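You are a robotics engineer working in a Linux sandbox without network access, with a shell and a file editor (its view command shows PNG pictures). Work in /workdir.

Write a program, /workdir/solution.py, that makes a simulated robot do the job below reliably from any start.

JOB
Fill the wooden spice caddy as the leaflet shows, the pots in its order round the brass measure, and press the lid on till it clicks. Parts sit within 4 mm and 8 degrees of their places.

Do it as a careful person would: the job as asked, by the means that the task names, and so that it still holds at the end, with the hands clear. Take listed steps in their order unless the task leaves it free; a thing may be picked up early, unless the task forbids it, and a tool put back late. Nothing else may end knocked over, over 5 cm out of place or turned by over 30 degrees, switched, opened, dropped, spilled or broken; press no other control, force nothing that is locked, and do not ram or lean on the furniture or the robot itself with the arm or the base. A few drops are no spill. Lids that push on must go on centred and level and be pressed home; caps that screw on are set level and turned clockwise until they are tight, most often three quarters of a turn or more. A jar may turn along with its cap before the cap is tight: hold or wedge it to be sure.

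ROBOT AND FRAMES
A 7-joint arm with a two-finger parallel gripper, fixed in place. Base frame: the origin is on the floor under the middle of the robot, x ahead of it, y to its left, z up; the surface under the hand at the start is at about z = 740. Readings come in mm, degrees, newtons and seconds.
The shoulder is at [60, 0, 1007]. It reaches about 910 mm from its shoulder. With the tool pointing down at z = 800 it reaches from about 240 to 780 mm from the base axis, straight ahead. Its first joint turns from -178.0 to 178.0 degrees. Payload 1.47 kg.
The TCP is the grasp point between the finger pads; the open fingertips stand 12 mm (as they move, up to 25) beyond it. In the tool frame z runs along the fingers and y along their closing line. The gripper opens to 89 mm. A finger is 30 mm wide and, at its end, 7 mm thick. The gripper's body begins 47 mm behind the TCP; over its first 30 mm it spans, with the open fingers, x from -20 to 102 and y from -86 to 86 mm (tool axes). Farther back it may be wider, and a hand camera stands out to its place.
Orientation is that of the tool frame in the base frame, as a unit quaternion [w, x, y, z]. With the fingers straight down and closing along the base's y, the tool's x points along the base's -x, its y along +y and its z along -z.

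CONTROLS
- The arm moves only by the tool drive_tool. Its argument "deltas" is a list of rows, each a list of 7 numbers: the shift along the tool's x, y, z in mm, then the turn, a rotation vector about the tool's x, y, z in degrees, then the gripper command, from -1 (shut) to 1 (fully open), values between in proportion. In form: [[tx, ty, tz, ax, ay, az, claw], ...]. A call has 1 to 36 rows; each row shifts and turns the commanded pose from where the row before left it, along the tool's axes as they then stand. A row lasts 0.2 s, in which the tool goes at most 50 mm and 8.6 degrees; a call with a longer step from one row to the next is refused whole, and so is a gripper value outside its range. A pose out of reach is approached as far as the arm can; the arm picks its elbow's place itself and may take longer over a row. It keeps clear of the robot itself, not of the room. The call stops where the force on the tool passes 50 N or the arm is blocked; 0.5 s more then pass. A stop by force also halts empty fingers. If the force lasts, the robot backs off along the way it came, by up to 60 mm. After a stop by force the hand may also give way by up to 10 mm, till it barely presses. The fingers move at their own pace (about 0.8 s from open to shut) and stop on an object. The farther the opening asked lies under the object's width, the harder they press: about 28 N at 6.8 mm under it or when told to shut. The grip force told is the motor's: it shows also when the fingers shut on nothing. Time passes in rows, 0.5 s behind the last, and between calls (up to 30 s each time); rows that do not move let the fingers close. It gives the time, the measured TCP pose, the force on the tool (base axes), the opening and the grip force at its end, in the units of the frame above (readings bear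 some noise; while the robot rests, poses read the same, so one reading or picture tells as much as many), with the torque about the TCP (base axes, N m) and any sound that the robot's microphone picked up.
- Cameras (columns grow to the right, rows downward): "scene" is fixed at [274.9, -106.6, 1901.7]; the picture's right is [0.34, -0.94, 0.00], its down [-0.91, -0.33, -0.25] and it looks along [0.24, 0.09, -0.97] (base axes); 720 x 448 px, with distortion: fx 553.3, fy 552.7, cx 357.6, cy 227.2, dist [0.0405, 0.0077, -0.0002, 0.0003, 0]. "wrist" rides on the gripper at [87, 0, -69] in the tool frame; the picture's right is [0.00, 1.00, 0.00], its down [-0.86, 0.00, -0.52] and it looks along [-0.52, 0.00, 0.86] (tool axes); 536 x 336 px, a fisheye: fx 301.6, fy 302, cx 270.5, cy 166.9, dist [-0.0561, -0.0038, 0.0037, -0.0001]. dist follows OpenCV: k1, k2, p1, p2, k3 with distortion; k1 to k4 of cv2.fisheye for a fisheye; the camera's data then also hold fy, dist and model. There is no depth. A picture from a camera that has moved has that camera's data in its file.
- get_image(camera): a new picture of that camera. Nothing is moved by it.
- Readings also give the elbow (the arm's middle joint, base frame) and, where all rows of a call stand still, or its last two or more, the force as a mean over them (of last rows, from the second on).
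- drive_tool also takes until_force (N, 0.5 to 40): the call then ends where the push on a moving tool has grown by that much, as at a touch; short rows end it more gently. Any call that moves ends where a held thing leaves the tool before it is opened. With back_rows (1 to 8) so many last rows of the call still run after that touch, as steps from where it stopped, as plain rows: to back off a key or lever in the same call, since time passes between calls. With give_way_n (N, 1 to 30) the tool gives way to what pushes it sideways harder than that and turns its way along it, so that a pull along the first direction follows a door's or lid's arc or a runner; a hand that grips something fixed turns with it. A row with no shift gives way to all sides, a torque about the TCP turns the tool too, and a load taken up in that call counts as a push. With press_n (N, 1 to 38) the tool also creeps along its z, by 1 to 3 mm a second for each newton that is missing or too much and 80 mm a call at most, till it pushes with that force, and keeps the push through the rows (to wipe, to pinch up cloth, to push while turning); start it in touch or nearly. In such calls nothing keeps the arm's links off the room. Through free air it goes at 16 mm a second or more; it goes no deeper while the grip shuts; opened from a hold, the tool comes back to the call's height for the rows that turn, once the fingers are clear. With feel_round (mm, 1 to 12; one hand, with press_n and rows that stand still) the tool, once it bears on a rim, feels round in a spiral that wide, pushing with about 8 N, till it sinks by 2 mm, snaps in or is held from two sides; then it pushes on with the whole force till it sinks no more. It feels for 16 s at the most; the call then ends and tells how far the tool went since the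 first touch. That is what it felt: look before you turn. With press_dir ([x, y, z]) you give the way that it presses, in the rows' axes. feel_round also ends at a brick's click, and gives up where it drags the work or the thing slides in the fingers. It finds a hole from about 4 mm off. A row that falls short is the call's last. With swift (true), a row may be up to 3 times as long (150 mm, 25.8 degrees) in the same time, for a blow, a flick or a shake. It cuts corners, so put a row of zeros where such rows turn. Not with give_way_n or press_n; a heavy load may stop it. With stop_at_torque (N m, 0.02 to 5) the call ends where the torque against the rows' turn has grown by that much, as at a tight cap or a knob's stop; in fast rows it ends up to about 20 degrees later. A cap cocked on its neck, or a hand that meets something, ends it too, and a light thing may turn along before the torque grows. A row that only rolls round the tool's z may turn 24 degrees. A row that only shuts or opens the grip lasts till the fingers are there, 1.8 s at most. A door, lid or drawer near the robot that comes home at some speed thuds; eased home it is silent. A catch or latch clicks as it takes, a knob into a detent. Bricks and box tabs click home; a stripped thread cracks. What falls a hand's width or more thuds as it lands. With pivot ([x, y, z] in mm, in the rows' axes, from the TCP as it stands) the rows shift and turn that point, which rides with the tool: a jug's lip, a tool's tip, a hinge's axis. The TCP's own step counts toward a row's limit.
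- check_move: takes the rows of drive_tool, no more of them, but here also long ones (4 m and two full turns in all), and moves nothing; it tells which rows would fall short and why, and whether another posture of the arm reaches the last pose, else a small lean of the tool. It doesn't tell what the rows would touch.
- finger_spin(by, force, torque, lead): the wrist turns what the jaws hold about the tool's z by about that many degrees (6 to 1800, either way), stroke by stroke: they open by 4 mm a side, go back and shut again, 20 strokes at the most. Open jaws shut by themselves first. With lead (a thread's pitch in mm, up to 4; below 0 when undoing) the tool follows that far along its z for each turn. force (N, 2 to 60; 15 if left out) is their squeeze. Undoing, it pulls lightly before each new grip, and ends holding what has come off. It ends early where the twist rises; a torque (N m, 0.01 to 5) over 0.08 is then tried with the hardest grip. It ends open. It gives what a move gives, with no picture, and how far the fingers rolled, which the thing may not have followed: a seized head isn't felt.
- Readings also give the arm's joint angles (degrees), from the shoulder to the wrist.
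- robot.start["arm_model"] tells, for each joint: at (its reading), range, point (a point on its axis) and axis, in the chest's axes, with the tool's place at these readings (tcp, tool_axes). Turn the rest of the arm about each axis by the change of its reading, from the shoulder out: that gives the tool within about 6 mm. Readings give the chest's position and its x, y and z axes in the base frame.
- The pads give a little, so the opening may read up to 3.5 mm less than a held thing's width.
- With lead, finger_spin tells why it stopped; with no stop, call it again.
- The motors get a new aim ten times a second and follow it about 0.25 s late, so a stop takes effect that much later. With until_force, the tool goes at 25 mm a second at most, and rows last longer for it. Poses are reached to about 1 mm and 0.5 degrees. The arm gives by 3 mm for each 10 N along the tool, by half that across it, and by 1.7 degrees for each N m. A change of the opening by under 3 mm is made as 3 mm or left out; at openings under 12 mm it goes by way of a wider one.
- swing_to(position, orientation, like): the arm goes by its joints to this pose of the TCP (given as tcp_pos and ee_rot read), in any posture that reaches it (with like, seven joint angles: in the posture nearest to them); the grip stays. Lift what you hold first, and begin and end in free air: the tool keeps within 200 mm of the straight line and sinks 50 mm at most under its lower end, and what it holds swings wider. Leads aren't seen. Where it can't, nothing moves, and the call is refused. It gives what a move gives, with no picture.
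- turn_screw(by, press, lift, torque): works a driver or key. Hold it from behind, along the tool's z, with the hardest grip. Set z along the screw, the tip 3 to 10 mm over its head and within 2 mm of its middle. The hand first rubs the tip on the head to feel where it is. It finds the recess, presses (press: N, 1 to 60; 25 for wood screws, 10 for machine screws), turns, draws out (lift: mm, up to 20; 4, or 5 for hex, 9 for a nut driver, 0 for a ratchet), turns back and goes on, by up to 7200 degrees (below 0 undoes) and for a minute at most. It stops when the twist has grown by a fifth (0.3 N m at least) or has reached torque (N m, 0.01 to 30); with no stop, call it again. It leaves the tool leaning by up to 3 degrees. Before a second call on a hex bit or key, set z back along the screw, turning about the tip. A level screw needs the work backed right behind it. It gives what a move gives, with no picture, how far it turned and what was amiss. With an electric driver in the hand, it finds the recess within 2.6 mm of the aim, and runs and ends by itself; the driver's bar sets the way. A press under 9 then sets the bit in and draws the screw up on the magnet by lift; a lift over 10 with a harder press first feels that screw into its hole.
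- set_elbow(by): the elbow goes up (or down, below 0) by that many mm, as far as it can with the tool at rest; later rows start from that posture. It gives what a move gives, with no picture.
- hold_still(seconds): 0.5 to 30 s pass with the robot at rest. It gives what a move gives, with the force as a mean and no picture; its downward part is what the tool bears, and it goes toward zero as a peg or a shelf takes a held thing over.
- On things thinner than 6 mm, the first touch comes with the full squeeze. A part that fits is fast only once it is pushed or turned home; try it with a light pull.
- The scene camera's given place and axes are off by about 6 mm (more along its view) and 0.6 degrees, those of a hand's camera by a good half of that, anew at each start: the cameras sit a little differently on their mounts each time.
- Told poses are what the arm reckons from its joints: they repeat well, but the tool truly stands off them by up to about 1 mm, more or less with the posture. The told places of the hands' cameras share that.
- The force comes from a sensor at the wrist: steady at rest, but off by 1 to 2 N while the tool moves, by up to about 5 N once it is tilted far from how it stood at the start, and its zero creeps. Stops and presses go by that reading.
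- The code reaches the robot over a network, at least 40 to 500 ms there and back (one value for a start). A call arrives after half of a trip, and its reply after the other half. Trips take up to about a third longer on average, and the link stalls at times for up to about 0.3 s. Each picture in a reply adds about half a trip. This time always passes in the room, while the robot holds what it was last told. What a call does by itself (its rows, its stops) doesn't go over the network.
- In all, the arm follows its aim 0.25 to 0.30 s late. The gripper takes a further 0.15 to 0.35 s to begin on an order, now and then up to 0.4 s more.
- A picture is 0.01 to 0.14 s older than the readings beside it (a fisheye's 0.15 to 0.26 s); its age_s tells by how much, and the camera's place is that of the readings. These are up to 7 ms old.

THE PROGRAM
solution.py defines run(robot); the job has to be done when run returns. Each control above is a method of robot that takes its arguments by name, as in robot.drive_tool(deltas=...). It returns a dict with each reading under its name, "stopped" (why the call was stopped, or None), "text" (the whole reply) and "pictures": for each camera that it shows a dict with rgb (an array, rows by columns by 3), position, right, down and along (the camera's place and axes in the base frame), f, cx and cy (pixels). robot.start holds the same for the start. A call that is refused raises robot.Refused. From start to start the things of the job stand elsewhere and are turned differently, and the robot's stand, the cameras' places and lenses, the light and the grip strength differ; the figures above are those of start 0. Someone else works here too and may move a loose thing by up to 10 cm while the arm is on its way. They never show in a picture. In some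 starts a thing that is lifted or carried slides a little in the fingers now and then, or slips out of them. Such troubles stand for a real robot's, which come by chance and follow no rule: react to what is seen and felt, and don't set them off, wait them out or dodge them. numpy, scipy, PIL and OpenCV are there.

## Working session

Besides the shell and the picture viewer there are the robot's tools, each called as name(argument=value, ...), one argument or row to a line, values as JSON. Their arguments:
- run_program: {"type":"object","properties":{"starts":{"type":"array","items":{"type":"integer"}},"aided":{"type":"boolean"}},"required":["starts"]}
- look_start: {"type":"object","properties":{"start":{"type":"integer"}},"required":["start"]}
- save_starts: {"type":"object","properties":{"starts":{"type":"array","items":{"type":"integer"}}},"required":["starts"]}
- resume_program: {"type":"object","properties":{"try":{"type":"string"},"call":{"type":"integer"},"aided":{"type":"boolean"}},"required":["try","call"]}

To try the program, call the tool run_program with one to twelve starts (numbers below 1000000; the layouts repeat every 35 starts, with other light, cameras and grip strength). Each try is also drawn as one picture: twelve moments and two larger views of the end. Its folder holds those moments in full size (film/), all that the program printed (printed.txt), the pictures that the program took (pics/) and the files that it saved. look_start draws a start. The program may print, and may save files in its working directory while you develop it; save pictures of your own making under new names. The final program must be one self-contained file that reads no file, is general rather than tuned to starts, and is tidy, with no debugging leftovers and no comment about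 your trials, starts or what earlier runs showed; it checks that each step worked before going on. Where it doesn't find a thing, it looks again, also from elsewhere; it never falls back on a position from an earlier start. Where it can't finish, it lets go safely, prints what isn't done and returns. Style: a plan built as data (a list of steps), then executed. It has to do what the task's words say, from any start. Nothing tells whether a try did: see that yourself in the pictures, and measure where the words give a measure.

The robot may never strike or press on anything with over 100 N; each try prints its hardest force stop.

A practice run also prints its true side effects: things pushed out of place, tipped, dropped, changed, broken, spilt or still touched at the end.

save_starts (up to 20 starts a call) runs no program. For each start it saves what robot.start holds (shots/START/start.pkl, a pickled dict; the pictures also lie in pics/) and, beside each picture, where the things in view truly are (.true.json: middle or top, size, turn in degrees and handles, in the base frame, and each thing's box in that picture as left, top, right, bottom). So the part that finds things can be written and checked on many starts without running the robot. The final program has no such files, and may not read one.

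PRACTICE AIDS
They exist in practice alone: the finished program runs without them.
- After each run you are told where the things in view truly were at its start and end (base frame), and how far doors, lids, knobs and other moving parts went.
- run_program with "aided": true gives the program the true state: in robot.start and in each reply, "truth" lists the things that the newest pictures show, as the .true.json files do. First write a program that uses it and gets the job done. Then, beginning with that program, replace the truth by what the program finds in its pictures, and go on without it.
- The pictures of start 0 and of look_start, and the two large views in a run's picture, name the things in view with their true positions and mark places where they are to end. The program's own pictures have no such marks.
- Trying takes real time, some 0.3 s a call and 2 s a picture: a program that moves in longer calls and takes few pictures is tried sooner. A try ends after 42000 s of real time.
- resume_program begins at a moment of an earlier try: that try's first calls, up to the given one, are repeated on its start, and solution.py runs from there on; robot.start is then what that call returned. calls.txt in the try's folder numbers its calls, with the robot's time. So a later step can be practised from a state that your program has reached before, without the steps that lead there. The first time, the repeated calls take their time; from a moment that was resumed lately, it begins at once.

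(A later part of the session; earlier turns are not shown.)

```bash
cd /workdir; sed -n 210,256p src/b_see.py; cat src/c_arm.py src/d_plan.py
```

```text
def agreement(view, outline, mount=None):
    """From 0 to 1: how well as much of an outline as can be seen runs along edges."""
    shown = outline[:, 1].any(1)
    seen = shown & view.sample(view.pixels(outline[None, :, 0], mount))[1][0]
    return edge_scores(view, outline, np.zeros((1, 3)), mount)[0] * shown.sum() / (seen.sum() + 10)


def find_edges(view, reach, outline, mount):
    """The strongest colour step within reach of each point of an outline: pixel, normal, and whether found."""
    points, tangents = outline[:, 0], outline[:, 1]
    here, normal = pixel_normals(view, outline, mount)
    across = unit(np.cross(tangents, view.place - points))
    span = np.maximum(reach * abs(((view.pixels(points + across, mount) - here) * normal).sum(1)), 1.2)
    steps = np.arange(-span.max() - 2.5, span.max() + 2.5, 0.25)
    colour, seen = view.sample(here[:, None] + steps[:, None] * normal[:, None])
    slope = np.gradient(cv2.GaussianBlur(colour, (15, 1), 2.8), 0.25, axis=1)
    strength = np.linalg.norm(slope * [1, 2, 2], axis=-1)
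    inside = abs(steps) <= span[:, None]
    peak = (strength >= np.roll(strength, 1, 1)) & (strength >= np.roll(strength, -1, 1)) & inside
    best = (strength * peak).argmax(1)
    found = (seen | ~inside).all(1) & tangents.any(1) & ((strength * peak).max(1) > 0.03)
    return here + steps[best][:, None] * normal, normal, found


def fit_edges(views, model, guess, spread, reaches):
    """Adjust numbers till model(numbers, index) = (outline, mount) lies on each view's edges.

    Returns the numbers and the outline's agreement with the edges.
    """
    def cost(trial, edges, tolerance):
        gaps = []
        for index, (view, (pixel, normal, found)) in enumerate(zip(views, edges)):
            outline, mount = model(trial, index)
            gaps.append(((pixel - view.pixels(outline[:, 0], mount)) * normal).sum(1)[found])
        gaps = np.concatenate(gaps) / tolerance
        return np.r_[0.7 * np.sign(gaps) * np.sqrt(np.log1p(gaps ** 2)), (trial - guess) / spread]

    numbers = np.array(guess, float)
    for reach in reaches:
        edges = [find_edges(view, reach, *model(numbers, index)) for index, view in enumerate(views)]
        numbers = least_squares(cost, numbers, x_scale="jac", max_nfev=12, args=(edges, max(0.4, 0.3 * reach))).x
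    return numbers, np.mean([agreement(view, *model(numbers, index)) for index, view in enumerate(views)])


# ---------------------------------------------------------------- finding the things
# ---------------------------------------------------------------- poses and room for the hand

@dataclass(frozen=True)
class Pose:
    """A TCP place; yaw is the direction of the camera's side, and tilt swings the fingers toward it."""
    place: np.ndarray
    yaw: float
    tilt: float = 0.0

    @property
    def axes(self):
        return turn("z", self.yaw) @ turn("y", -self.tilt) @ np.diag([1.0, -1.0, -1.0])

    def shifted(self, shift):
        return replace(self, place=self.place + shift)

    def at_height(self, z):
        return replace(self, place=at_height(self.place, z))

    def toward(self, other, share):
        return Pose(*(a + (b - a) * share for a, b in
                      zip((self.place, self.yaw, self.tilt), (other.place, other.yaw, other.tilt))))

    @property
    def wrist(self):
        """Where the forearm ends: off the hand's axis, toward the shoulder."""
        fingers = self.axes[:, 2]
        root = self.place - HAND_LENGTH * fingers
        return root + WRIST_OFFSET * unit(np.cross(fingers, np.cross(SHOULDER - root, fingers)))

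    @property
    def roll(self):
        """The last joint's reading when the wrist stands so."""
        x, y, _ = (self.wrist - self.place) @ self.axes
        return np.degrees(np.arctan2(y, -x))

    @property
    def slack(self):
        """How much of the arm's length is to spare in this pose."""
        return ARM_LENGTH - np.linalg.norm(self.wrist - SHOULDER)


def viewpoint(target, distance, yaw, tilt):
    """The pose from which the camera has a target in the middle of its picture."""
    axes = Pose(target, yaw, tilt).axes
    return Pose(target - axes @ (CAMERA_PLACE + distance * turn("y", -CAMERA_LEAN)[:, 2]), yaw, tilt)


def overview(place, distance):
    """A pose from which the camera looks down on a place on the table, or as near it as is easy."""
    reach = apart(place, SHOULDER)
    target = at_height(SHOULDER + np.clip(reach, 300, 760) * heading(bearing(place)), TABLE)
    return viewpoint(target, distance, bearing(place) / 2, np.interp(reach, (320, 520, 760), (12, CAMERA_LEAN, 42)))


@lru_cache
def hand_points(opening):
    points = []
    for index, box in enumerate(hand_boxes(opening)):
        step = 6 if index < 8 else 15
        points += product(*[np.linspace(low, high, int((high - low) / step) + 2) for low, high in box])
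    return np.array(points)


def clearance(points, posts, leaflets):
    """The least gap between some points and the table, upright cylinders and leaflets."""
    gaps = [points[:, 2] - TABLE]
    for top, radius in posts:
        beside, above = np.hypot(*(points[:, :2] - top[:2]).T) - radius, points[:, 2] - top[2]
        gaps.append(np.where((beside > 0) & (above > 0), np.hypot(beside, above), np.maximum(beside, above)))
    for foot, angle in leaflets:
        back, side, up = ((points - foot) @ turn("z", angle)).T
        before = up * np.sin(np.radians(LEAFLET_LEAN)) - back * np.cos(np.radians(LEAFLET_LEAN))
        outside = [before, abs(side) - LEAFLET_WIDTH / 2, up - LEAFLET_HEIGHT, back - LEAFLET_DEPTH]
        gaps.append(np.max(outside, axis=0) - 5.0)
    return float(np.min(gaps))


# ---------------------------------------------------------------- the arm

class Setback(Exception):
    """A step did not work as planned; it may be tried again."""


class OutOfReach(Setback):
    """The arm's present posture does not get the tool to a pose."""


class Arm:
    """Moves the tool between poses.

    The controls take steps from the pose last commanded, which is not reported. `pose` is where
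    the tool is meant to be, and `told` (place, axes) the best guess of the commanded pose.
    """

    def __init__(self, robot):
        self.robot, self.state = robot, robot.start
        self.opening, self.sounds = FULL_OPENING, []
        self.adopt()

    @property
    def place(self):
        return np.array(self.state["tcp_pos"], float)

    @property
    def axes(self):
        return Rotation.from_quat(np.roll(self.state["ee_rot"], -1)).as_matrix()

    @property
    def width(self):
        return self.state["gripper_width"]

    @property
    def awkward(self):
        """Whether the elbow has drifted aside or the wrist has turned over, which costs reach."""
        joints = self.state["joint angles"]
        return abs(joints[0] - bearing(self.place)) > 40 or abs(joints[6] - self.pose.roll) > 80

    def call(self, control, **arguments):
        try:
            reply = getattr(self.robot, control)(**arguments)
        except self.robot.Refused as refusal:
            raise Setback(f"the robot refused a call ({refusal})") from refusal
        if reply.get("heard"):
            self.sounds.append(reply["heard"])
        if "tcp_pos" in reply:
            self.state = reply
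        return reply

    def drive(self, steps, **options):
        claw = 2 * self.opening / FULL_OPENING - 1
        return self.call("drive_tool", deltas=[[*map(float, step), claw] for step in steps], **options)["stopped"]

    def adopt(self):
        """Take the measured pose as the meant and the commanded one."""
        yaw = wrap(np.degrees(np.arctan2(self.axes[0, 1], -self.axes[1, 1])), bearing(self.place))
        tilt = np.degrees(np.arctan2(self.axes[:, 2] @ heading(yaw), -self.axes[2, 2]))
        self.pose, self.told = Pose(self.place, yaw, tilt), (self.place, self.axes)

    def arrive(self, goal):
        """Compare the measured pose with a goal and learn from the gap; tells if it is small."""
        shift = self.place - goal.place
        twist = Rotation.from_matrix(self.axes @ goal.axes.T).as_rotvec(degrees=True)
        there = np.linalg.norm(shift) < 2.5 and np.linalg.norm(twist) < 1.0
        share = 0.4 if there else 1.0
        self.pose, self.told = goal, (goal.place + share * shift, spin(share * twist) @ goal.axes)
        return there

    def swing(self, goal):
        """Go to a pose in free air by the joints, ending with the elbow up."""
        quaternion = np.roll(Rotation.from_matrix(goal.axes).as_quat(), 1)
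        like = [bearing(goal.place), 20, 0, 90, 0, 70, goal.roll]
        self.call("swing_to", position=goal.place.tolist(), orientation=quaternion.tolist(),
                  like=[float(angle) for angle in like])
        if not self.arrive(goal):
            self.adopt()
            self.move(goal)

    def steps(self, goal, speed):
        """Rows that ease to a goal at up to `speed` mm a row, and a last one that stands still."""
        place, axes = self.told
        start = replace(self.pose, place=place)
        error = Rotation.from_matrix(axes @ start.axes.T).as_rotvec(degrees=True)
        swing = np.hypot(goal.yaw - start.yaw, goal.tilt - start.tilt) + np.linalg.norm(error)
        count = int(1.5 * max(np.linalg.norm(goal.place - place) / speed, swing / 8.4)) + 1
        shares = np.linspace(0, 1, count + 1)
        path = [(start.toward(goal, share).place, spin((1 - share) * error) @ start.toward(goal, share).axes)
                for share in shares ** 2 * (3 - 2 * shares)]
        return [np.r_[(b[0] - a[0]) @ a[1], Rotation.from_matrix(a[1].T @ b[1]).as_rotvec(degrees=True)]
                for a, b in zip(path, path[1:])] + [np.zeros(6)]

    def move(self, goal, speed=48):
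        """Go to a pose through free air."""
        for options in ({}, {"until_force": 12}, {"until_force": 12}):
            steps = self.steps(goal, speed)
            for first in range(0, len(steps), 36):
                stopped = self.drive(steps[first:first + 36], **options)
                if stopped:
                    self.adopt()
                    raise Setback(f"a move was {stopped.split(';')[0]}")
            if self.arrive(goal):
                return
        self.adopt()
        raise OutOfReach("a pose was not reached")

    def feel_way(self, rise, force):
        """Go slowly up, or down, till something resists; tells whether something did."""
        goal = self.pose.shifted(rise * UP)
        count = min(int(abs(rise) / 3) + 1, 36)
        stopped = self.drive([np.r_[rise / count * UP @ self.told[1], 0, 0, 0]] * count, until_force=force)
        self.pose = goal.at_height(self.place[2]) if stopped else goal
        self.told = (at_height(self.told[0], self.place[2] if stopped else self.told[0][2] + rise), self.told[1])
        return bool(stopped)

    def press(self, force, **options):
        """Push straight down with a force."""
        self.drive([np.zeros(6)] * 8, press_n=force, press_dir=(-UP @ self.pose.axes).tolist(), **options)
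        self.pose, self.told = replace(self.pose, place=self.place), (self.place, self.axes)

    def grip(self, opening):
        self.opening = opening
        self.drive([np.zeros(6)])


# ---------------------------------------------------------------- what stands where, and how to take it

ROOM = Grid((620.0, -100.0), 400, 750, 2.0)
CARRY_HEIGHT = TABLE + CADDY_HEIGHT - HOLE_DEPTH + POT.height + 16
LOOK_RISE = 70.0
PAD_BITE = 9.0
PICK_PLAY, PLACE_PLAY = 8.0, 3.0
BACK_TILT, FORWARD_TILT = -30.0, 55.0
FOREIGN_RADIUS, FOREIGN_HEIGHT = 27.0, 15.0


def cheapest(options):
    return min(options, key=lambda option: option[0])


@dataclass(frozen=True)
class Grasp:
    """How a part is taken: the tool's tilt, how far under its top, and the yaws at both ends."""
    tilt: float
    drop: float
    pick_yaw: float = 0.0
    place_yaw: float = 0.0

    def pose(self, shape, top, yaw):
        fingers = Pose(top, yaw, self.tilt).axes[:, 2]
        reach = fingertip(2 * shape.grip_radius) - PAD_BITE
        return Pose(top - self.drop * UP - reach * fingers, yaw, self.tilt)


@dataclass(frozen=True)
class Righting:
    """A move of a fallen part: the poses that take it and set it down, its width there, and its new spot."""
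    pick: Pose
    down: Pose
    width: float
    play: float
    spot: np.ndarray = None

    def result(self, rest):
        """How a part that rests so is turned by this move."""
        return rest.pointing(self.down.axes @ self.pick.axes.T @ rest.axes[:, 2])


class Table:
    """What has been seen on the table; `bare` tells where on the grid ROOM no foreign thing stands."""

    def __init__(self):
        self.caddy, self.leaflets, self.bare, self.foreign = None, [], None, []
        self.loose, self.last_seen, self.seated = {}, {}, []
        self.blocked = []

    def standing(self, name, place):
        """The top of a part that stands on the table, as high as the camera measures it."""
        return at_height(place, self.caddy.top[2] - CADDY_HEIGHT + SHAPES[name].height)

    def forget(self, name, place):
        self.loose.pop(name, None)
        self.last_seen[name] = place

    def open_ground(self, grid):
        """The cells of a grid where loose parts may stand."""
        clear = grid.beyond(self.caddy.top, CADDY_RADIUS + 10) & ~grid.beyond(self.caddy.top, 680)
        for foot, angle in self.leaflets:
            back, side, _ = np.moveaxis((grid.points - foot) @ turn("z", angle), -1, 0)
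            clear &= (back < 0) | (abs(side) > LEAFLET_WIDTH / 2)
        return clear

    def notice(self, views, grid):
        """Note the upright loose parts that some views show on a grid; returns their names."""
        def within_range(name):
            return clear & ~grid.beyond(self.loose[name], MOVED_AT_MOST) if name in self.loose else clear

        clear, found = self.open_ground(grid), {}
        if "lid" not in self.seated:
            found["lid"] = find_lid(views, grid, within_range("lid") & grid.beyond(self.caddy.top, 200))
            if found["lid"] is not None:
                clear &= grid.beyond(found["lid"], LID_RADIUS + 10)
        pots = find_pots(views, grid, clear, {name: self.loose.get(name) for name in RING if name not in self.seated})
        for top in pots.values():
            clear &= grid.beyond(top, 30)
        if "measure" not in self.seated:
            found["measure"] = find_measure(views, grid, within_range("measure"))
        found = {name: self.standing(name, top) for name, top in {**found, **pots}.items() if top is not None}
        self.loose.update(found)
        return list(found)

    def chart(self, views):
        """Note the leaflets, the parts and the foreign things that views of the whole table show."""
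        self.leaflets = find_leaflets(views, ROOM)
        self.bare = ROOM.share(views, TABLE, is_table)
        self.notice(views, ROOM)
        for top, radius in self.posts():
            self.bare[~ROOM.beyond(top, radius + 20)] = 1.0
        seen = ROOM.share(views, TABLE, lambda colour: 1.0) * self.open_ground(ROOM)
        island = (ROOM.mean(seen, 0, 75) > 0.9) & (ROOM.mean(self.bare, 75, 95) > 0.55)
        spots = ROOM.peaks(ROOM.mean(1 - self.bare, 0, FOREIGN_RADIUS) * island, 0.7, 2 * FOREIGN_RADIUS, 16)
        self.foreign = [(place + (TABLE + FOREIGN_HEIGHT) * UP, FOREIGN_RADIUS) for place, _ in spots]

    def newcomers(self, name, views):
        """Places on the table where something of a part's size has turned up that is no known thing."""
        radius, posts = SHAPES[name].radius, self.posts((name,))
        views = [view.without(cylinder(top, size + 2, TABLE) for top, size in posts) for view in views]
        clear = self.open_ground(ROOM) & (ROOM.mean(self.bare, 0, radius) > 0.6)
        odd = ROOM.share(views, TABLE + radius, is_brass if name == "measure" else lambda colour: ~is_table(colour))
        blobs = ROOM.mean(odd, 0, radius) - 0.5 * ROOM.mean(odd, 1.5 * radius, 2.5 * radius)
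        return [at_height(place, TABLE + radius) for place, _ in ROOM.peaks(crests(blobs) * clear, 0.08, 30, 12)]

    def intruders(self, name, views):
        """Places on the caddy, or on the parts in it, where something else than these is seen."""
        radius, top = SHAPES[name].radius, self.caddy.top
        seated = [cylinder(self.caddy.seat(other), SHAPES[other].radius + 2, top[2]) for other in self.seated]
        views, grid, places = [view.without(seated) for view in views], Grid(top, 140, 140, 2.0), []
        for z in (top[2] + 16, top[2] + 44)[:1 + bool(seated)]:
            odd = grid.share(views, z, lambda colour: ~is_walnut(colour) & ~is_table(colour))
            blobs = crests(grid.mean(odd, 0, radius + 3)) * ~grid.beyond(top, CADDY_RADIUS)
            places += [at_height(place, z) for place, _ in grid.peaks(blobs, 0.15, 30, 3)]
        return places

    def posts(self, without=()):
        """The things on the table as upright cylinders: (middle of the top, radius)."""
        tops = {**self.loose, **{name: self.caddy.seat(name) for name in self.seated}}
        posts = [(top, SHAPES[name].grip_radius) for name, top in tops.items() if name not in without]
        if "lid" in tops and "lid" not in without:
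            posts.append((tops["lid"] - (LID.height - LID_WALL) * UP, LID_RADIUS))
        return posts + [(self.caddy.top, CADDY_RADIUS)] + self.foreign

    def strain(self, pose, opening, without=()):
        """How tight a pose is for the arm's reach and the hand's room; inf if too tight."""
        slack = min(pose.slack, pose.shifted(LOOK_RISE * UP).slack)
        if (slack < 3 or abs(pose.yaw - bearing(pose.place)) > 160
                or apart(pose.place - HAND_LENGTH * pose.axes[:, 2], SHOULDER) < 170):
            return np.inf
        posts = self.posts(without)
        room = min(clearance(pose.place + hand_points(opening) @ pose.axes.T, posts, self.leaflets),
                   clearance(pose.wrist[None], posts, self.leaflets) - WRIST_RADIUS)
        tried = sum(apart(pose.place, old.place) < 15 and abs(pose.yaw - old.yaw) < 30 for old in self.blocked)
        return 3 * max(0, 8 - room) + max(0, 16 - slack) + 40 * tried if room > 1.5 else np.inf

    def side_views(self, place):
        """Two poses from which the camera sees a place aslant, from different sides."""
        poses = [viewpoint(place, 240, bearing(place) + yaw, tilt)
                 for yaw, tilt in ((-45, -8), (45, -8), (-45, 10), (45, 10), (0, 62), (-30, 31), (30, 31), (0, 45))]
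        return [pose for pose in poses if self.strain(pose, FULL_OPENING) == 0][:2] or [overview(place, 330)]

    def best_yaw(self, name, grasp, top, play, without):
        """The least strain, and its yaw, with which the hand gets to a part's top."""
        shape, best = SHAPES[name], (np.inf, None)
        for offset in sorted(np.arange(-130.0, 131.0, 5.0), key=abs):
            if abs(offset) / 30 < best[0]:
                pose = grasp.pose(shape, top, bearing(top) + offset)
                strain = self.strain(pose, 2 * (shape.grip_radius + play), (name, *without))
                best = cheapest([best, (abs(offset) / 30 + strain, pose.yaw)])
        return best

    def plan_grasp(self, name, goal, most_tilt, without=()):
        """The easiest grasp that takes a loose part to a goal, or None."""
        best = (np.inf, None)
        for tilt, drop in product(np.arange(0.0, most_tilt + 1, 5), (9.0, 4.0)):
            grasp, cost = Grasp(tilt, drop), tilt / 2 + 9.0 - drop
            for top, play, end in ((self.loose[name], PICK_PLAY, "pick_yaw"), (goal, PLACE_PLAY, "place_yaw")):
                if cost < best[0]:
                    strain, yaw = self.best_yaw(name, grasp, top, play, without)
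                    grasp, cost = replace(grasp, **{end: yaw}), cost + strain
            best = cheapest([best, (cost, grasp)])
        return best[1]

    def reach_for(self, name, point, yaw, tilt, opening):
        """The cost of gripping a part round a point, and the tool's pose for that."""
        pose = Grasp(tilt, 0.0).pose(SHAPES[name], point, wrap(yaw, bearing(point)))
        return self.strain(pose, opening, (name,)) + abs(pose.yaw - bearing(point)) / 30, pose

    def fallen_grips(self, name, rest):
        """The ways to take a fallen part and turn it to a steady rest: (cost, move, height of the grip then)."""
        shape, axis = SHAPES[name], rest.axes[:, 2]
        end = shape.height / 2 - 9.0
        for side, tilt, along, (play, lift) in product(
                range(0, 360, 30), (BACK_TILT, -20, -10, 0, 15, 30, 45),
                [end] if shape is LID else [0.0, end, -end], ((PICK_PLAY, 0.0), (PLACE_PLAY, 0.0), (2.0, 4.5))):
            across = abs(axis @ heading(rest.yaw + side + 90.0))
            by_ends = across > 0.999 and not along
            if across > 0.15 and not by_ends:
                continue
            width = shape.height if by_ends else 2 * shape.grip_radius
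            point = rest.middle + along * axis + lift * UP
            point[2] = max(point[2], TABLE + 19.5)
            cost, pick = self.reach_for(name, point, rest.yaw + side, tilt, width + 2 * play)
            cost += 5 * across + abs(along) / 5 + lift - play
            for down_tilt in np.arange(BACK_TILT, FORWARD_TILT + 1, 5):
                move = Righting(pick, replace(pick, tilt=down_tilt), width, play)
                lean = move.result(rest).lean
                quarters = round(lean / 90)
                effort = 30 * quarters + (lean - 90 * quarters) ** 2 / 12 + abs(down_tilt) / 10
                height = shape.height / 2 + along * (1 - quarters)
                if height > 15:
                    yield cost + effort, move, max(height, 24.0)

    def plan_righting(self, name, rest):
        """The easiest move that stands a fallen part on the table, or lays it so that this can be done next."""
        pick_cost, move, height = cheapest(self.fallen_grips(name, rest))
        best = (np.inf, None)
        for spot, offset in product(self.free_spots(name, rest.middle), range(-120, 121, 30)):
            point = at_height(spot, TABLE + height)
            cost, down = self.reach_for(name, point, bearing(spot) + offset, move.down.tilt, move.width + 2 * PLACE_PLAY)
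            move = replace(move, down=down, spot=spot)
            if move.result(rest).lean > 45:
                cost += self.reach_for(name, point, move.result(rest).yaw, BACK_TILT, move.width + 2 * PICK_PLAY)[0]
            best = cheapest([best, (pick_cost + cost + apart(spot, rest.middle) / 50, move)])
        if best[1] is None:
            raise Setback(f"{title(name)} has fallen where it can't be reached")
        return best[1]

    def free_spots(self, name, near, least=0.0):
        """Tops of a part if it stood on bare table within easy reach, at least so far from a place."""
        def distance(place):
            return np.linalg.norm(ROOM.points[..., :2] - place[:2], axis=-1)

        radius = SHAPES[name].radius
        gap = np.minimum(np.min([distance(top) - size for top, size in self.posts((name,))], axis=0) - radius, 60)
        free = ((ROOM.mean(self.bare, 0, radius + 25) > 0.85) & (gap > 12) & (distance(near) >= least)
                & (distance(SHOULDER) > 330) & (distance(SHOULDER) < 660))
        spots = ROOM.peaks(np.where(free, 8 * gap - distance(near), -np.inf), -np.inf, 70, 16)
        if not spots:
            raise Setback(f"there is no free spot for {title(name)}")
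        return [self.standing(name, place) for place, _ in spots]
```

```bash
cd /workdir; cat src/e_job.py
```

```text
# ---------------------------------------------------------------- doing the job

# The least agreement of an outline with a picture's edges; a looser one does where other signs confirm it.
CADDY_FIT, PART_FIT, LOOSE_FIT = 0.57, 0.43, 0.34


@dataclass(frozen=True)
class Hold:
    """A part in the fingers: its width, its top in the tool frame, and the tool's tilt for setting it down."""
    name: str
    width: float
    top: np.ndarray
    tilt: float

    def pose(self, top, yaw):
        """The tool's pose in which the part has its top at a place."""
        return Pose(top - Pose(top, yaw, self.tilt).axes @ self.top, yaw, self.tilt)


class Job:
    def __init__(self, robot):
        self.arm, self.camera, self.table = Arm(robot), Camera(), Table()
        self.hold = None

    # ------------------------------------------------------------ getting about

    def glide(self, goal, speed=48):
        """Move to a pose, by a way nearer the robot if the straight one grazes a leaflet."""
        points = hand_points(FULL_OPENING)[::5]

        def room(pose):
            body = pose.place + points @ pose.axes.T
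            if self.hold:
                top, shape = pose.place + pose.axes @ self.hold.top, SHAPES[self.hold.name]
                body = np.concatenate([body, cylinder(top, shape.radius, top[2] - shape.height)])
            return min(clearance(body, [], self.table.leaflets), pose.slack + 10)

        start = self.arm.pose
        rooms = [room(start.toward(goal, share)) for share in np.linspace(0, 1, 15)]
        if min(rooms) < min(15, rooms[0], rooms[-1]) - 1:
            for pose in (start, goal):
                self.arm.move(pose.shifted([np.clip(420 - pose.place[0], -100, 0), 0, 0]), speed)
        self.arm.move(goal, speed)

    def unwind(self):
        """Rise into free air, and there bring the arm to its easiest posture."""
        side = bearing(self.arm.place)
        ready = Pose(at_height(SHOULDER + 520 * heading(side), TABLE + 290), side, 10.0)
        LOG('unwind', self.arm.state['joint angles'], self.arm.pose)
        with suppress(OutOfReach):
            self.glide(replace(self.arm.pose, place=ready.place))
        self.arm.swing(ready)

    def go(self, goal, speed=48):
        try:
            self.glide(goal, speed)
        except OutOfReach:
            self.unwind()
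            self.glide(goal, speed)

    def travel(self, goal):
        """Bring the open hand to a pose, staying above the things on the table."""
        arm = self.arm
        if arm.pose.place[2] < TABLE + 110:
            with suppress(OutOfReach):
                arm.move(arm.pose.at_height(TABLE + 120), 20)
        if arm.opening < FULL_OPENING:
            arm.grip(FULL_OPENING)
        if arm.awkward:
            self.unwind()
        self.go(goal)

    # ------------------------------------------------------------ looking

    def look(self, pose=None):
        if pose is not None:
            self.travel(pose)
        return View(self.arm.call("get_image", camera="wrist")["pictures"]["wrist"], self.camera, self.arm.width)

    def look_over(self, place, distance):
        """Two views down on a place, from side by side."""
        return [self.look(overview(place + shift, distance)) for shift in ((-60, 60, 0), (-60, -60, 0))]

    def look_round(self, side):
        """Views of the table to both sides of a line ahead."""
        return [self.look(overview((x, side + y), 460))
                for x, y in ((680, 290), (420, 230), (380, -50), (580, -230))]

    def survey(self):
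        """Find the caddy, calibrate the camera on it, and find everything else."""
        table = self.table
        self.arm.swing(overview((620, 0), 520))
        views = [self.look()]
        rough = find_caddy(views, ROOM)
        for place in ((500, -300), (500, 300), (420, 0)):
            if rough is None:
                views.append(self.look(overview(place, 460)))
                rough = find_caddy(views, ROOM)
        if rough is None:
            raise Setback("the caddy was not found")
        views += self.look_round(rough.top[1])
        near = [self.look(viewpoint(rough.top, distance, bearing(rough.top) + yaw, tilt))
                for distance, yaw, tilt in ((330, 0, 25), (180, -80, 0), (190, 0, 15), (220, 80, 0))]
        caddy, mount, support = calibrate(near + views[-2:], rough)
        LOG('calib', caddy, mount, support)
        if support < CADDY_FIT:
            raise Setback("the caddy's holes could not be measured")
        table.caddy, self.camera.mount = caddy, mount
        table.chart([View(view.lens, self.camera, FULL_OPENING) for view in views + near[:1]])
        LOG('loose', table.loose, table.leaflets)

    def check_caddy(self, view):
        """Update the caddy's place from a near view; tells whether it is still about there."""
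        caddy, support = fit_caddy(view, self.table.caddy, self.table.seated)
        LOG('caddy', caddy.top - self.table.caddy.top, caddy.angle - self.table.caddy.angle, support)
        if support > CADDY_FIT:
            self.table.caddy = caddy
        return support > CADDY_FIT

    def follow_caddy(self):
        """Find the caddy again after it has been moved."""
        table = self.table
        old = table.caddy
        rough = find_caddy(self.look_over(old.top, 380), Grid(old.top, 300, 300, 2.0), old.angle, table.seated)
        if rough is not None:
            table.caddy = Caddy(at_height(rough.top, old.top[2]), rough.angle)
            if self.check_caddy(self.look(viewpoint(rough.top, 220, bearing(rough.top), 10))):
                return
        table.caddy = old
        raise Setback("the caddy was not found again")

    def sits(self, name, views):
        """Whether a part is in its seat, by the views given or else by further ones."""
        seat = self.table.caddy.seat(name)
        for view in chain(views, map(self.look, self.table.side_views(seat))):
            top, support = fit_standing(view, SHAPES[name].rim, seat)
            LOG('after', name, top - seat, support)
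            if support > PART_FIT and apart(top, seat) < 3.5 and not wrong_spice(name, view, top):
                return True
        return False

    def leads(self, name, views, grid):
        """Where the views suggest that a missing part may be: (way to look for it, place, span)."""
        table, shape = self.table, SHAPES[name]
        places = [table.loose.pop(name) - shape.height / 2 * UP] if name in table.notice(views, grid) else []
        if shape is LID:
            toward = at_height(table.last_seen.get(name, table.caddy.top), table.caddy.top[2]) - table.caddy.top
            on_caddy = table.caddy.top + 100 * unit(toward) + 48 * UP
            return [(find_askew, place, 10) for place in places] + [(find_askew, on_caddy, 120)]
        places += [place for place in table.newcomers(name, views) if all(apart(place, p) > 12 for p in places)]
        return ([(find_on_table, place, 14) for place in places]
                + [(find_askew, place, 16) for place in table.intruders(name, views)])

    def identify(self, name, views, grid):
        """How a part rests, if the views and a closer look show it; one that stands on the table is noted."""
        table, shape = self.table, SHAPES[name]
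        fits = [(*find(views, shape, place, span), find) for find, place, span in self.leads(name, views, grid)]
        LOG('leads', name, [(rest, score) for rest, score, _ in fits])
        for rest, score, find in sorted(fits, key=lambda fit: -fit[1]):
            least = PART_FIT if find is find_askew else LOOSE_FIT
            if score < least - 0.04:
                continue
            near = [self.look(pose) for pose in table.side_views(rest.middle)]
            rest, score = find(near, shape, rest.middle, 4)
            LOG('found', name, rest, score)
            if score > max(least, table.caddy.emptiness(near, shape, rest.middle)):
                around = Grid(rest.middle, 2 * shape.radius, 2 * shape.radius, 1.0)
                if not rest.stands(shape) or name in table.notice(near, around):
                    return rest
        return None

    def search(self, name):
        """Find a part where it was last seen, or else anywhere, and stand it on the table if it has fallen."""
        table = self.table
        for _ in range(6):
            place = table.last_seen.get(name, table.caddy.top)
            views = self.look_over(place, 380 if name == "lid" else 330)
            rest = (self.identify(name, views, Grid(place, 250, 250, 2.0))
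                    or self.identify(name, views + self.look_round(table.caddy.top[1]), ROOM))
            if rest is None:
                raise Setback(f"{title(name)} was not found")
            if rest.stands(SHAPES[name]):
                return
            self.right(name, rest)
        raise Setback(f"{title(name)} could not be stood up")

    def gather(self):
        """Find the parts that have gone missing; one may have fallen into its own seat."""
        table = self.table
        for name in [name for name in table.last_seen if name not in (*table.loose, *table.seated)]:
            if apart(table.last_seen[name], table.caddy.seat(name)) < 60 and self.sits(name, []):
                table.seated.append(name)
            elif name not in table.loose:
                self.search(name)

    # ------------------------------------------------------------ handling

    @property
    def gripping(self):
        return abs(self.arm.width - self.hold.width) < 3

    def close_on(self, name, pose, width, play=PICK_PLAY):
        """Lower the fingers round a part from above it, and grip it."""
        arm = self.arm
        arm.opening = width + 2 * play
        arm.move(pose.shifted(45 * UP))
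        if arm.feel_way(-45, 6):
            self.table.blocked.append(pose)
            raise Setback(f"the fingers met something on the way to {title(name)}")
        arm.grip(0.0)
        if abs(arm.width - width) >= 3:
            arm.grip(width + 2 * play)
            raise Setback(f"the fingers missed {title(name)}")

    def pick(self, name, grasp):
        """Take a loose part, after a near look at it and its neighbours."""
        shape, table = SHAPES[name], self.table
        expected, width = table.loose[name], 2 * shape.grip_radius
        view = self.look(grasp.pose(shape, expected, grasp.pick_yaw).shifted(LOOK_RISE * UP))
        half = MOVED_AT_MOST + shape.radius
        seen = name in table.notice([view], Grid(expected, half, half, 2.0 if shape is LID else 1.0))
        top, support = fit_standing(view, shape, table.loose[name])
        LOG('spot', name, seen, expected, top, support)
        if support < (LOOSE_FIT if seen else PART_FIT):
            table.forget(name, expected)
            raise Setback(f"{title(name)} is not where it was seen")
        table.loose[name] = top
        pose = grasp.pose(shape, top, grasp.pick_yaw)
        if apart(top, expected) > 12 or table.strain(pose, width + 2 * PICK_PLAY, (name,)) == np.inf:
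            raise Setback(f"{title(name)} stands differently than planned for")
        self.close_on(name, pose, width)
        view = self.look()
        top, support = fit_standing(view, shape, top)
        LOG('gripped', name, self.arm.width, top, support)
        table.forget(name, top)
        if support < LOOSE_FIT or wrong_spice(name, view, top):
            self.arm.grip(width + 2 * PICK_PLAY)
            raise Setback(f"what the fingers hold does not look like {title(name)}")
        self.hold = Hold(name, width, (top - view.tcp) @ view.tool_axes, grasp.tilt)

    def carry(self, top, yaw):
        """Lift the held part over all others and bring it above a place."""
        hover = self.hold.pose(at_height(top, CARRY_HEIGHT + SHAPES[self.hold.name].height), yaw)
        if self.arm.pose.place[2] < hover.place[2] - 3:
            self.arm.move(self.arm.pose.at_height(hover.place[2]), 20)
        self.go(hover, 35)

    def check_hold(self):
        """Measure how the part sits in the fingers now; returns the view, with the part masked out."""
        hold, shape, view = self.hold, SHAPES[self.hold.name], self.look()
        expected, lean = view.tcp + view.tool_axes @ hold.top, hold.tilt - self.arm.pose.tilt
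        top, lean, support = fit_held(view, shape, expected, -lean)
        LOG('held', hold.name, (top - expected) @ view.tool_axes, lean, support)
        if support < LOOSE_FIT or not self.gripping:
            raise Setback(f"{title(hold.name)} has slipped")
        tilt = self.arm.pose.tilt - lean
        if np.linalg.norm(top - expected) > 2 or abs(tilt - hold.tilt) > 1.5:
            self.hold = replace(hold, top=(top - view.tcp) @ view.tool_axes, tilt=tilt)
        return view.without([cylinder(top, shape.grip_radius + 1, top[2] - (30 if shape is LID else shape.height))])

    def release(self):
        arm = self.arm
        arm.grip(self.hold.width + 2 * PLACE_PLAY)
        self.hold = None
        arm.move(arm.pose.shifted(LOOK_RISE * UP), 20)
        arm.grip(FULL_OPENING)

    def put_down(self, top, yaw):
        """Set the held part on the table."""
        name, arm = self.hold.name, self.arm
        self.carry(top, yaw)
        down = self.hold.pose(top, yaw)
        arm.feel_way(down.place[2] - arm.pose.place[2] - 10, 4)
        LOG('down', name, arm.place - down.place)
        if arm.place[2] > down.place[2] + 20 or not self.gripping:
            raise Setback(f"{title(name)} did not come down on the table")
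        self.table.loose[name] = top
        self.release()

    def put_aside(self):
        hold, options = self.hold, []
        for spot, offset in product(self.table.free_spots(hold.name, self.arm.place), (0, -45, 45)):
            pose = hold.pose(spot, bearing(spot) + offset)
            options.append((self.table.strain(pose, hold.width + 2 * PLACE_PLAY, (hold.name,)), spot, pose.yaw))
        self.put_down(*cheapest(options)[1:])

    def shift(self, name, away=0.0):
        """Stand a loose part on a free spot within easy reach, after any neighbour that is in the way."""
        table = self.table
        goals = table.free_spots(name, table.loose[name], away)[:4]
        for goal in goals:
            grasp = table.plan_grasp(name, goal, 65)
            if grasp is not None:
                LOG('shift', name, goal, grasp)
                self.pick(name, grasp)
                self.put_down(goal, grasp.place_yaw)
                return
        for other in sorted(table.loose, key=lambda other: apart(table.loose[other], table.loose[name]))[1:5]:
            if not away and any(table.plan_grasp(name, goal, 65, (other,)) for goal in goals):
                self.shift(other, 100.0)
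                return
        raise Setback(f"{title(name)} can't be reached")

    def right(self, name, rest):
        """Stand a fallen part on the table, or lay it so that this can be done next."""
        self.table.forget(name, rest.middle)
        move = self.table.plan_righting(name, rest)
        LOG('right', name, rest, move)
        self.travel(move.pick.shifted(LOOK_RISE * UP))
        self.close_on(name, move.pick, move.width, move.play)
        self.hold = Hold(name, move.width, (move.spot - move.down.place) @ move.down.axes, move.down.tilt)
        self.arm.move(move.pick.shifted(LOOK_RISE * UP), 20)
        self.put_down(move.spot, move.down.yaw)
        self.table.forget(name, move.spot)

    def take(self, name):
        """Pick a part up so that it can be seated; returns the yaw for seating it."""
        table = self.table
        for most_tilt in (20, 30, 30, 30):
            grasp = table.plan_grasp(name, table.caddy.seat(name), most_tilt)
            LOG('grasp', name, grasp)
            if grasp is not None:
                self.pick(name, grasp)
                return grasp.place_yaw
            self.shift(name)
        raise Setback(f"no grasp takes {title(name)} to its place")

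    def insert(self, yaw):
        """Lower the held part into its seat, giving way to the chamfer; tells whether it is home."""
        name, arm = self.hold.name, self.arm
        overlap = SHAPES[name].overlap
        home = self.hold.pose(self.table.caddy.seat(name), yaw)

        def gap():
            return arm.place[2] - home.place[2]

        arm.move(home.shifted((overlap + 8) * UP), 15)
        arm.feel_way(-overlap - 12, 4)
        LOG('insert', name, arm.place - home.place)
        for _ in range(2):
            if gap() > 1.8 and self.gripping:
                arm.press(8, give_way_n=1.0)
                LOG('eased', arm.place - home.place)
        return self.gripping and (gap() < 2.5 or name == "lid" and self.clicked)

    @property
    def clicked(self):
        return any(word in sound for sound in self.arm.sounds for word in ("snap", "click"))

    # ------------------------------------------------------------ the steps

    def seat(self, name):
        """Put a part in its place in or on the caddy."""
        table = self.table
        self.gather()
        if name in table.seated:
            return
        if name not in table.loose:
            self.search(name)
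        yaw = self.take(name)
        self.arm.sounds.clear()
        for _ in range(3):
            self.carry(table.caddy.seat(name), yaw)
            if not self.check_caddy(self.check_hold()):
                self.put_aside()
                self.follow_caddy()
                raise Setback("the caddy has been moved")
            if self.insert(yaw):
                break
        else:
            raise Setback(f"{title(name)} does not go home")
        table.forget(name, table.caddy.seat(name))
        self.release()
        if not self.sits(name, [self.look()]):
            raise Setback(f"{title(name)} is not in its place")
        table.seated.append(name)

    def check_filling(self):
        """See that the measure and all pots are still in their places, and put back any that is not."""
        table = self.table
        views = [self.look(viewpoint(table.caddy.top, 260, bearing(table.caddy.top), 12))]
        if not self.check_caddy(views[0]):
            self.follow_caddy()
        table.seated = [name for name in table.seated if self.sits(name, views)]
        for name in FILLING:
            self.seat(name)

    def cover(self):
        """Set the lid on the caddy, once the filling has been checked."""
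        self.gather()
        if "lid" not in self.table.seated:
            self.check_filling()
            self.seat("lid")

    def press_lid(self):
        """Press on the knob with the shut fingertips till the lid clicks; one that won't is taken off again."""
        arm, table = self.arm, self.table
        self.cover()
        home = Pose(table.caddy.seat("lid") + fingertip(0.0) * UP, arm.pose.yaw)
        self.travel(home.shifted(45 * UP))
        arm.grip(0.0)
        arm.move(home.shifted(15 * UP))
        arm.feel_way(-22, 4)
        for force in (20, 30, 38):
            arm.press(force, give_way_n=3.0)
            LOG('press', force, arm.place - home.place, arm.state['wrist_force'])
            if self.clicked:
                break
        gap = arm.place[2] - home.place[2]
        arm.move(home.shifted(60 * UP), 20)
        if not self.clicked:
            table.seated.remove("lid")
            table.loose["lid"] = table.caddy.seat("lid") + max(gap, 0) * UP
            self.shift("lid")
            raise Setback("the lid did not click home")

    def withdraw(self):
        self.travel(overview(self.table.caddy.top - (80, 0, 0), 380))

    # ------------------------------------------------------------ after a setback

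    def recover(self):
        """Empty the hand, noting where a part that has left it may be."""
        if self.hold is None:
            return
        name = self.hold.name
        if self.gripping:
            self.put_aside()
            self.table.forget(name, self.table.loose[name])
        else:
            self.table.forget(name, self.arm.place)
            self.hold = None
            self.arm.call("hold_still", seconds=2.0)

    def give_up(self):
        """Let go of anything held once it rests on something, and lift the hand clear."""
        arm = self.arm
        with suppress(Setback):
            self.recover()
        with suppress(Setback):
            if self.hold:
                arm.feel_way(TABLE + 25 - arm.place[2], 4)
                self.release()
            self.travel(arm.pose.at_height(max(arm.place[2], TABLE + 160)))


# ---------------------------------------------------------------- the plan

PLAN = [
    ("find the caddy and its parts", Job.survey, ()),
    *[(f"seat {title(name)}", Job.seat, (name,))
      for name in ("measure", "beige", "black", "green", "white", "brown", "red", "yellow")],
    ("check the filling and set the lid on", Job.cover, ()),
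    ("press the lid till it clicks", Job.press_lid, ()),
    ("take the hand away", Job.withdraw, ()),
]
ATTEMPTS = 6


def run(robot):
    job = Job(robot)
    for index, (words, action, arguments) in enumerate(PLAN):
        for _ in range(ATTEMPTS):
            try:
                job.recover()
                action(job, *arguments)
                break
            except Setback as setback:
                print(f"{words}: {setback}")
                LOG('SETBACK', words, setback)
        else:
            job.give_up()
            print("Not done:", "; ".join(step[0] for step in PLAN[index:]))
            return
    print("The caddy is filled and its lid has clicked home.")
```

```bash
cd /workdir; python3 dev/build.py; wc -l solution.py; cat dev/build.py dev/exp.py dev/x9.py; cat dev/t26.py; cat dev/t20.py; cat dev/rl.py; cat dev/t23.py
```

```text
1575 solution.py
import sys,glob,re
src=''.join(open(f).read() for f in sorted(glob.glob('/workdir/src/*.py')))
if 'dev' in sys.argv: src+=open('/workdir/dev/hook.py').read()
else: src=''.join(l for l in src.splitlines(True) if not l.strip().startswith('LOG('))
open('/workdir/solution.py','w').write(src)
import sys,glob
src=''.join(open(f).read() for f in sorted(glob.glob('/workdir/src/*.py')))+open(sys.argv[1]).read()+open('/workdir/dev/hook.py').read()
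open('/workdir/solution.py','w').write(src)


# sabotage: the real program, but some carries drop their part
_real_run = run
_state = {'n': 0, 'done': set()}
_real_carry = Job.carry
def _carry(job, top, yaw):
    arm, table, name = job.arm, job.table, job.hold.name
    rng = _state.setdefault('rng', np.random.default_rng(int(abs(table.caddy.top[0] * 1000 + table.caddy.top[1] * 77))))
    if 'victims' not in _state: _state['victims'] = {*rng.choice(FILLING, 3, replace=False), 'lid'}
    if name in _state['victims'] and name not in _state['done'] and apart(top, table.caddy.seat(name)) < 1:
        hover = job.hold.pose(at_height(top, CARRY_HEIGHT + SHAPES[name].height), yaw)
        arm.move(arm.pose.at_height(hover.place[2]), 20)
        _state['done'].add(name)
        steps = arm.steps(hover, 35)[:36]
        n = len(steps) - 1; sh = np.linspace(0, 1, n + 1); sh = sh ** 2 * (3 - 2 * sh)
        where = [arm.pose.toward(hover, s).place for s in sh]
        near = [k for k in range(n + 1) if apart(where[k], table.caddy.top) < (230 if name == 'lid' else 120)]
        far = [k for k in near if apart(where[k], hover.place) > 15]
        k = int(rng.choice(far if far and rng.random() < 0.8 else near))
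        wide = 2 * (job.hold.width + 8) / FULL_OPENING - 1
        arm.call("drive_tool", deltas=[[*map(float, s), -1.0 if j < k - 1 else wide] for j, s in enumerate(steps[:k + 4])])
        arm.opening = job.hold.width + 8; arm.adopt()
        r = arm.call("hold_still", seconds=1.0)
        t = [t for t in arm.call("get_image", camera="scene").get('truth', []) if name in t['name'].split()[:1] + t['name'].split()[-1:]]
        LOG('drop', name, k, n, *[(t['centre'], t['tilt'], 'middle', apart(t['centre'], table.caddy.top), 'seat', apart(t['centre'], top)) for t in t[:1]])
        raise Setback('dropped on purpose')
    _real_carry(job, top, yaw)
Job.carry = _carry
from ps import *
import _sol
from t20 import table_of
for d,name,V,centre,tilt,t0 in perched():
    s,c,cam,t=table_of('../runs/'+d); shape=SHAPES[name]; t1=time.time()
    t.seated=t0.seated
    for n in t.seated: t.loose.pop(n,0)
    t.forget(name,[x[2]['tcp_pos'] for x in c if x[0]=='hold_still'][-1])
    j=Job.__new__(Job); j.table=t
    L=j.leads(name,V[:2],Grid(centre,250,250,2.0))
    fits=sorted([(*f(V[:2],shape,p,sp),f) for f,p,sp in L],key=lambda x:-x[1])
    r,sc=fits[0][2](V[2:4],shape,fits[0][0].middle,4)
    t2=time.time()
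    print(d,name,tilt,[(f[2].__name__[5:8],round(float(f[1]),2)) for f in fits],np.round(r.middle-centre,1),'yaw %d lean %d %.2f'%(r.yaw,r.lean,sc),'%.1fs'%(t2-t1))
    try:
        m=t.plan_righting(name,r)
        print('      pick yaw %d tilt %d z %d | down yaw %d tilt %d z %d | w %d play %d'%(m.pick.yaw,m.pick.tilt,m.pick.place[2],m.down.yaw,m.down.tilt,m.down.place[2],m.width,m.play),m.spot,'-> lean %d'%m.result(r).lean,'strain %.1f'%t.strain(m.pick,m.width+2*m.play,(name,)),'%.1fs'%(time.time()-t2))
    except Setback as e: print('      ',e)
from rl import *
import re
def table_of(d,n=None):
    s,c=load(d); cam=camera_of(d); t=Table()
    l=[l for l in open(d+'/log.txt') if ' calib ' in l][0]; k=int(l.split()[0][1:])
    m=re.search(r'\(\[(.*?)\] (\S+)\)',l); t.caddy=Caddy(np.array(m[1].split(),float),float(m[2]))
    im=[i+1 for i in range(k) if c[i][0]=='get_image']
    t.chart([view_at(c,cam,i) for i in im[:-3]])
    return s,c,cam,t
if __name__=='__main__':
  ims=[]
  for d in sorted(glob.glob('../runs/017*')):
    s,c,cam,t=table_of(d)
    print(d[8:],len(t.loose),len(t.leaflets),[(int(p[0]),int(p[1]),int(r)) for p,r in t.foreign])
    im=cv2.cvtColor((t.bare*255).astype(np.uint8),cv2.COLOR_GRAY2BGR)
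    for p,r in t.posts(): cv2.circle(im,tuple(int(x) for x in ROOM.cell(p)[::-1]),int(r/2),(0,0,255) if p[2]>900 else (0,160,0),2)
    ims.append(cv2.resize(im[::-1,::-1],None,fx=0.7,fy=0.7,interpolation=cv2.INTER_AREA))
    if d.endswith('29'):
        t.forget('beige',t.loose['beige']); t.loose.pop('measure'); t.seated.append('measure')
        V=[view_at(c,cam,n) for n in (45,47)]
        for p in t.newcomers('beige',V): print('  cand',p,find_rest(V,POT,p,14))
  cv2.imwrite('../viz/a.png',mont(ims[:9],3))
from lib import *
def load(d):
    start,calls=pickle.load(open(d+'/calls.pkl','rb'))
    return start,calls
def truth_of(start,calls,upto=None):
    T={}
    for r in [start]+[c[2] for c in calls[:upto]]:
        for t in r.get('truth',[]) or []:
            if 'docker' not in t['name']: T[short(t['name'])]=t
    return T
def mount_of(d):
    import re
    for l in open(d+('/log.txt' if os.path.exists(d+'/log.txt') else '/printed.txt')):
        if ' calib ' in l:
            m=re.findall(r'\[([^\]]*)\]',l)[-1]; return np.array([float(x) for x in m.split()])
def camera_of(d):
    start,calls=load(d); cam=Camera()
    first=[c for c in calls if c[0]=='get_image'][0]
    View(first[2]['pictures']['wrist'],cam,89); cam.mount=mount_of(d); return cam
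def view_at(calls,cam,n):
    "n is the 1-based call number of a get_image"
    assert calls[n-1][0]=='get_image',calls[n-1][0]
    w=[c[2]['gripper_width'] for c in calls[:n] if 'gripper_width' in c[2]][-1]
    return View(calls[n-1][2]['pictures']['wrist'],cam,w)
def draw(view,outlines,scale=4,box=None,cols=((0,255,0),(0,0,255),(255,0,0),(0,255,255))):
    im=cv2.resize(view.lens['rgb'][...,::-1].copy(),None,fx=scale,fy=scale,interpolation=cv2.INTER_CUBIC)
    allp=[]
    for o,c in zip(outlines,cols*5):
        px=(view.pixels(o[:,0] if o.ndim==3 else o)+0.5)*scale-0.5; allp.append(px)
        for p in px: cv2.circle(im,(int(round(p[0])),int(round(p[1]))),1,c,-1)
    if box:
        m=np.concatenate(allp).mean(0).astype(int); im=cv2.copyMakeBorder(im,box,box,box,box,0); im=im[m[1]:m[1]+2*box,m[0]:m[0]+2*box]
    return im
# replay logged runs through the current code and collect its log lines
from rl import *
import re,_sol
class End(Exception): pass
class Replay:
    class Refused(Exception): pass
    def __init__(s,start,calls): s.start,s.c,s.n=start,calls,0
    def __getattr__(s,name):
        def f(**k):
            if s.n>=len(s.c) or s.c[s.n][0]!=name: raise End(s.n)
            s.n+=1; r=s.c[s.n-1][2]
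            if 'refused' in r: raise s.Refused(r['refused'])
            return r
        return f
def replay(d,log):
    s,c=load(d); r=Replay(s,c)
    _sol.LOG=lambda *a: log.append((d[8:],r.n,*a))
    try: run(r)
    except End as e: print(d,'diverged at',e,'of',len(c))
if __name__=='__main__':
  log=[]
  for d in sorted(glob.glob('../runs/'+sys.argv[1]+'*')): replay(d,log)
  for k in('calib','caddy','spot','gripped','held','after'):
    X=sorted((round(float(l[-1]),2),l[0],l[1],l[3] if isinstance(l[3],str) else '') for l in log if l[2]==k)
    print(k,len(X),np.percentile([x[0] for x in X],[0,2,10,50,100]),X[:4])
```

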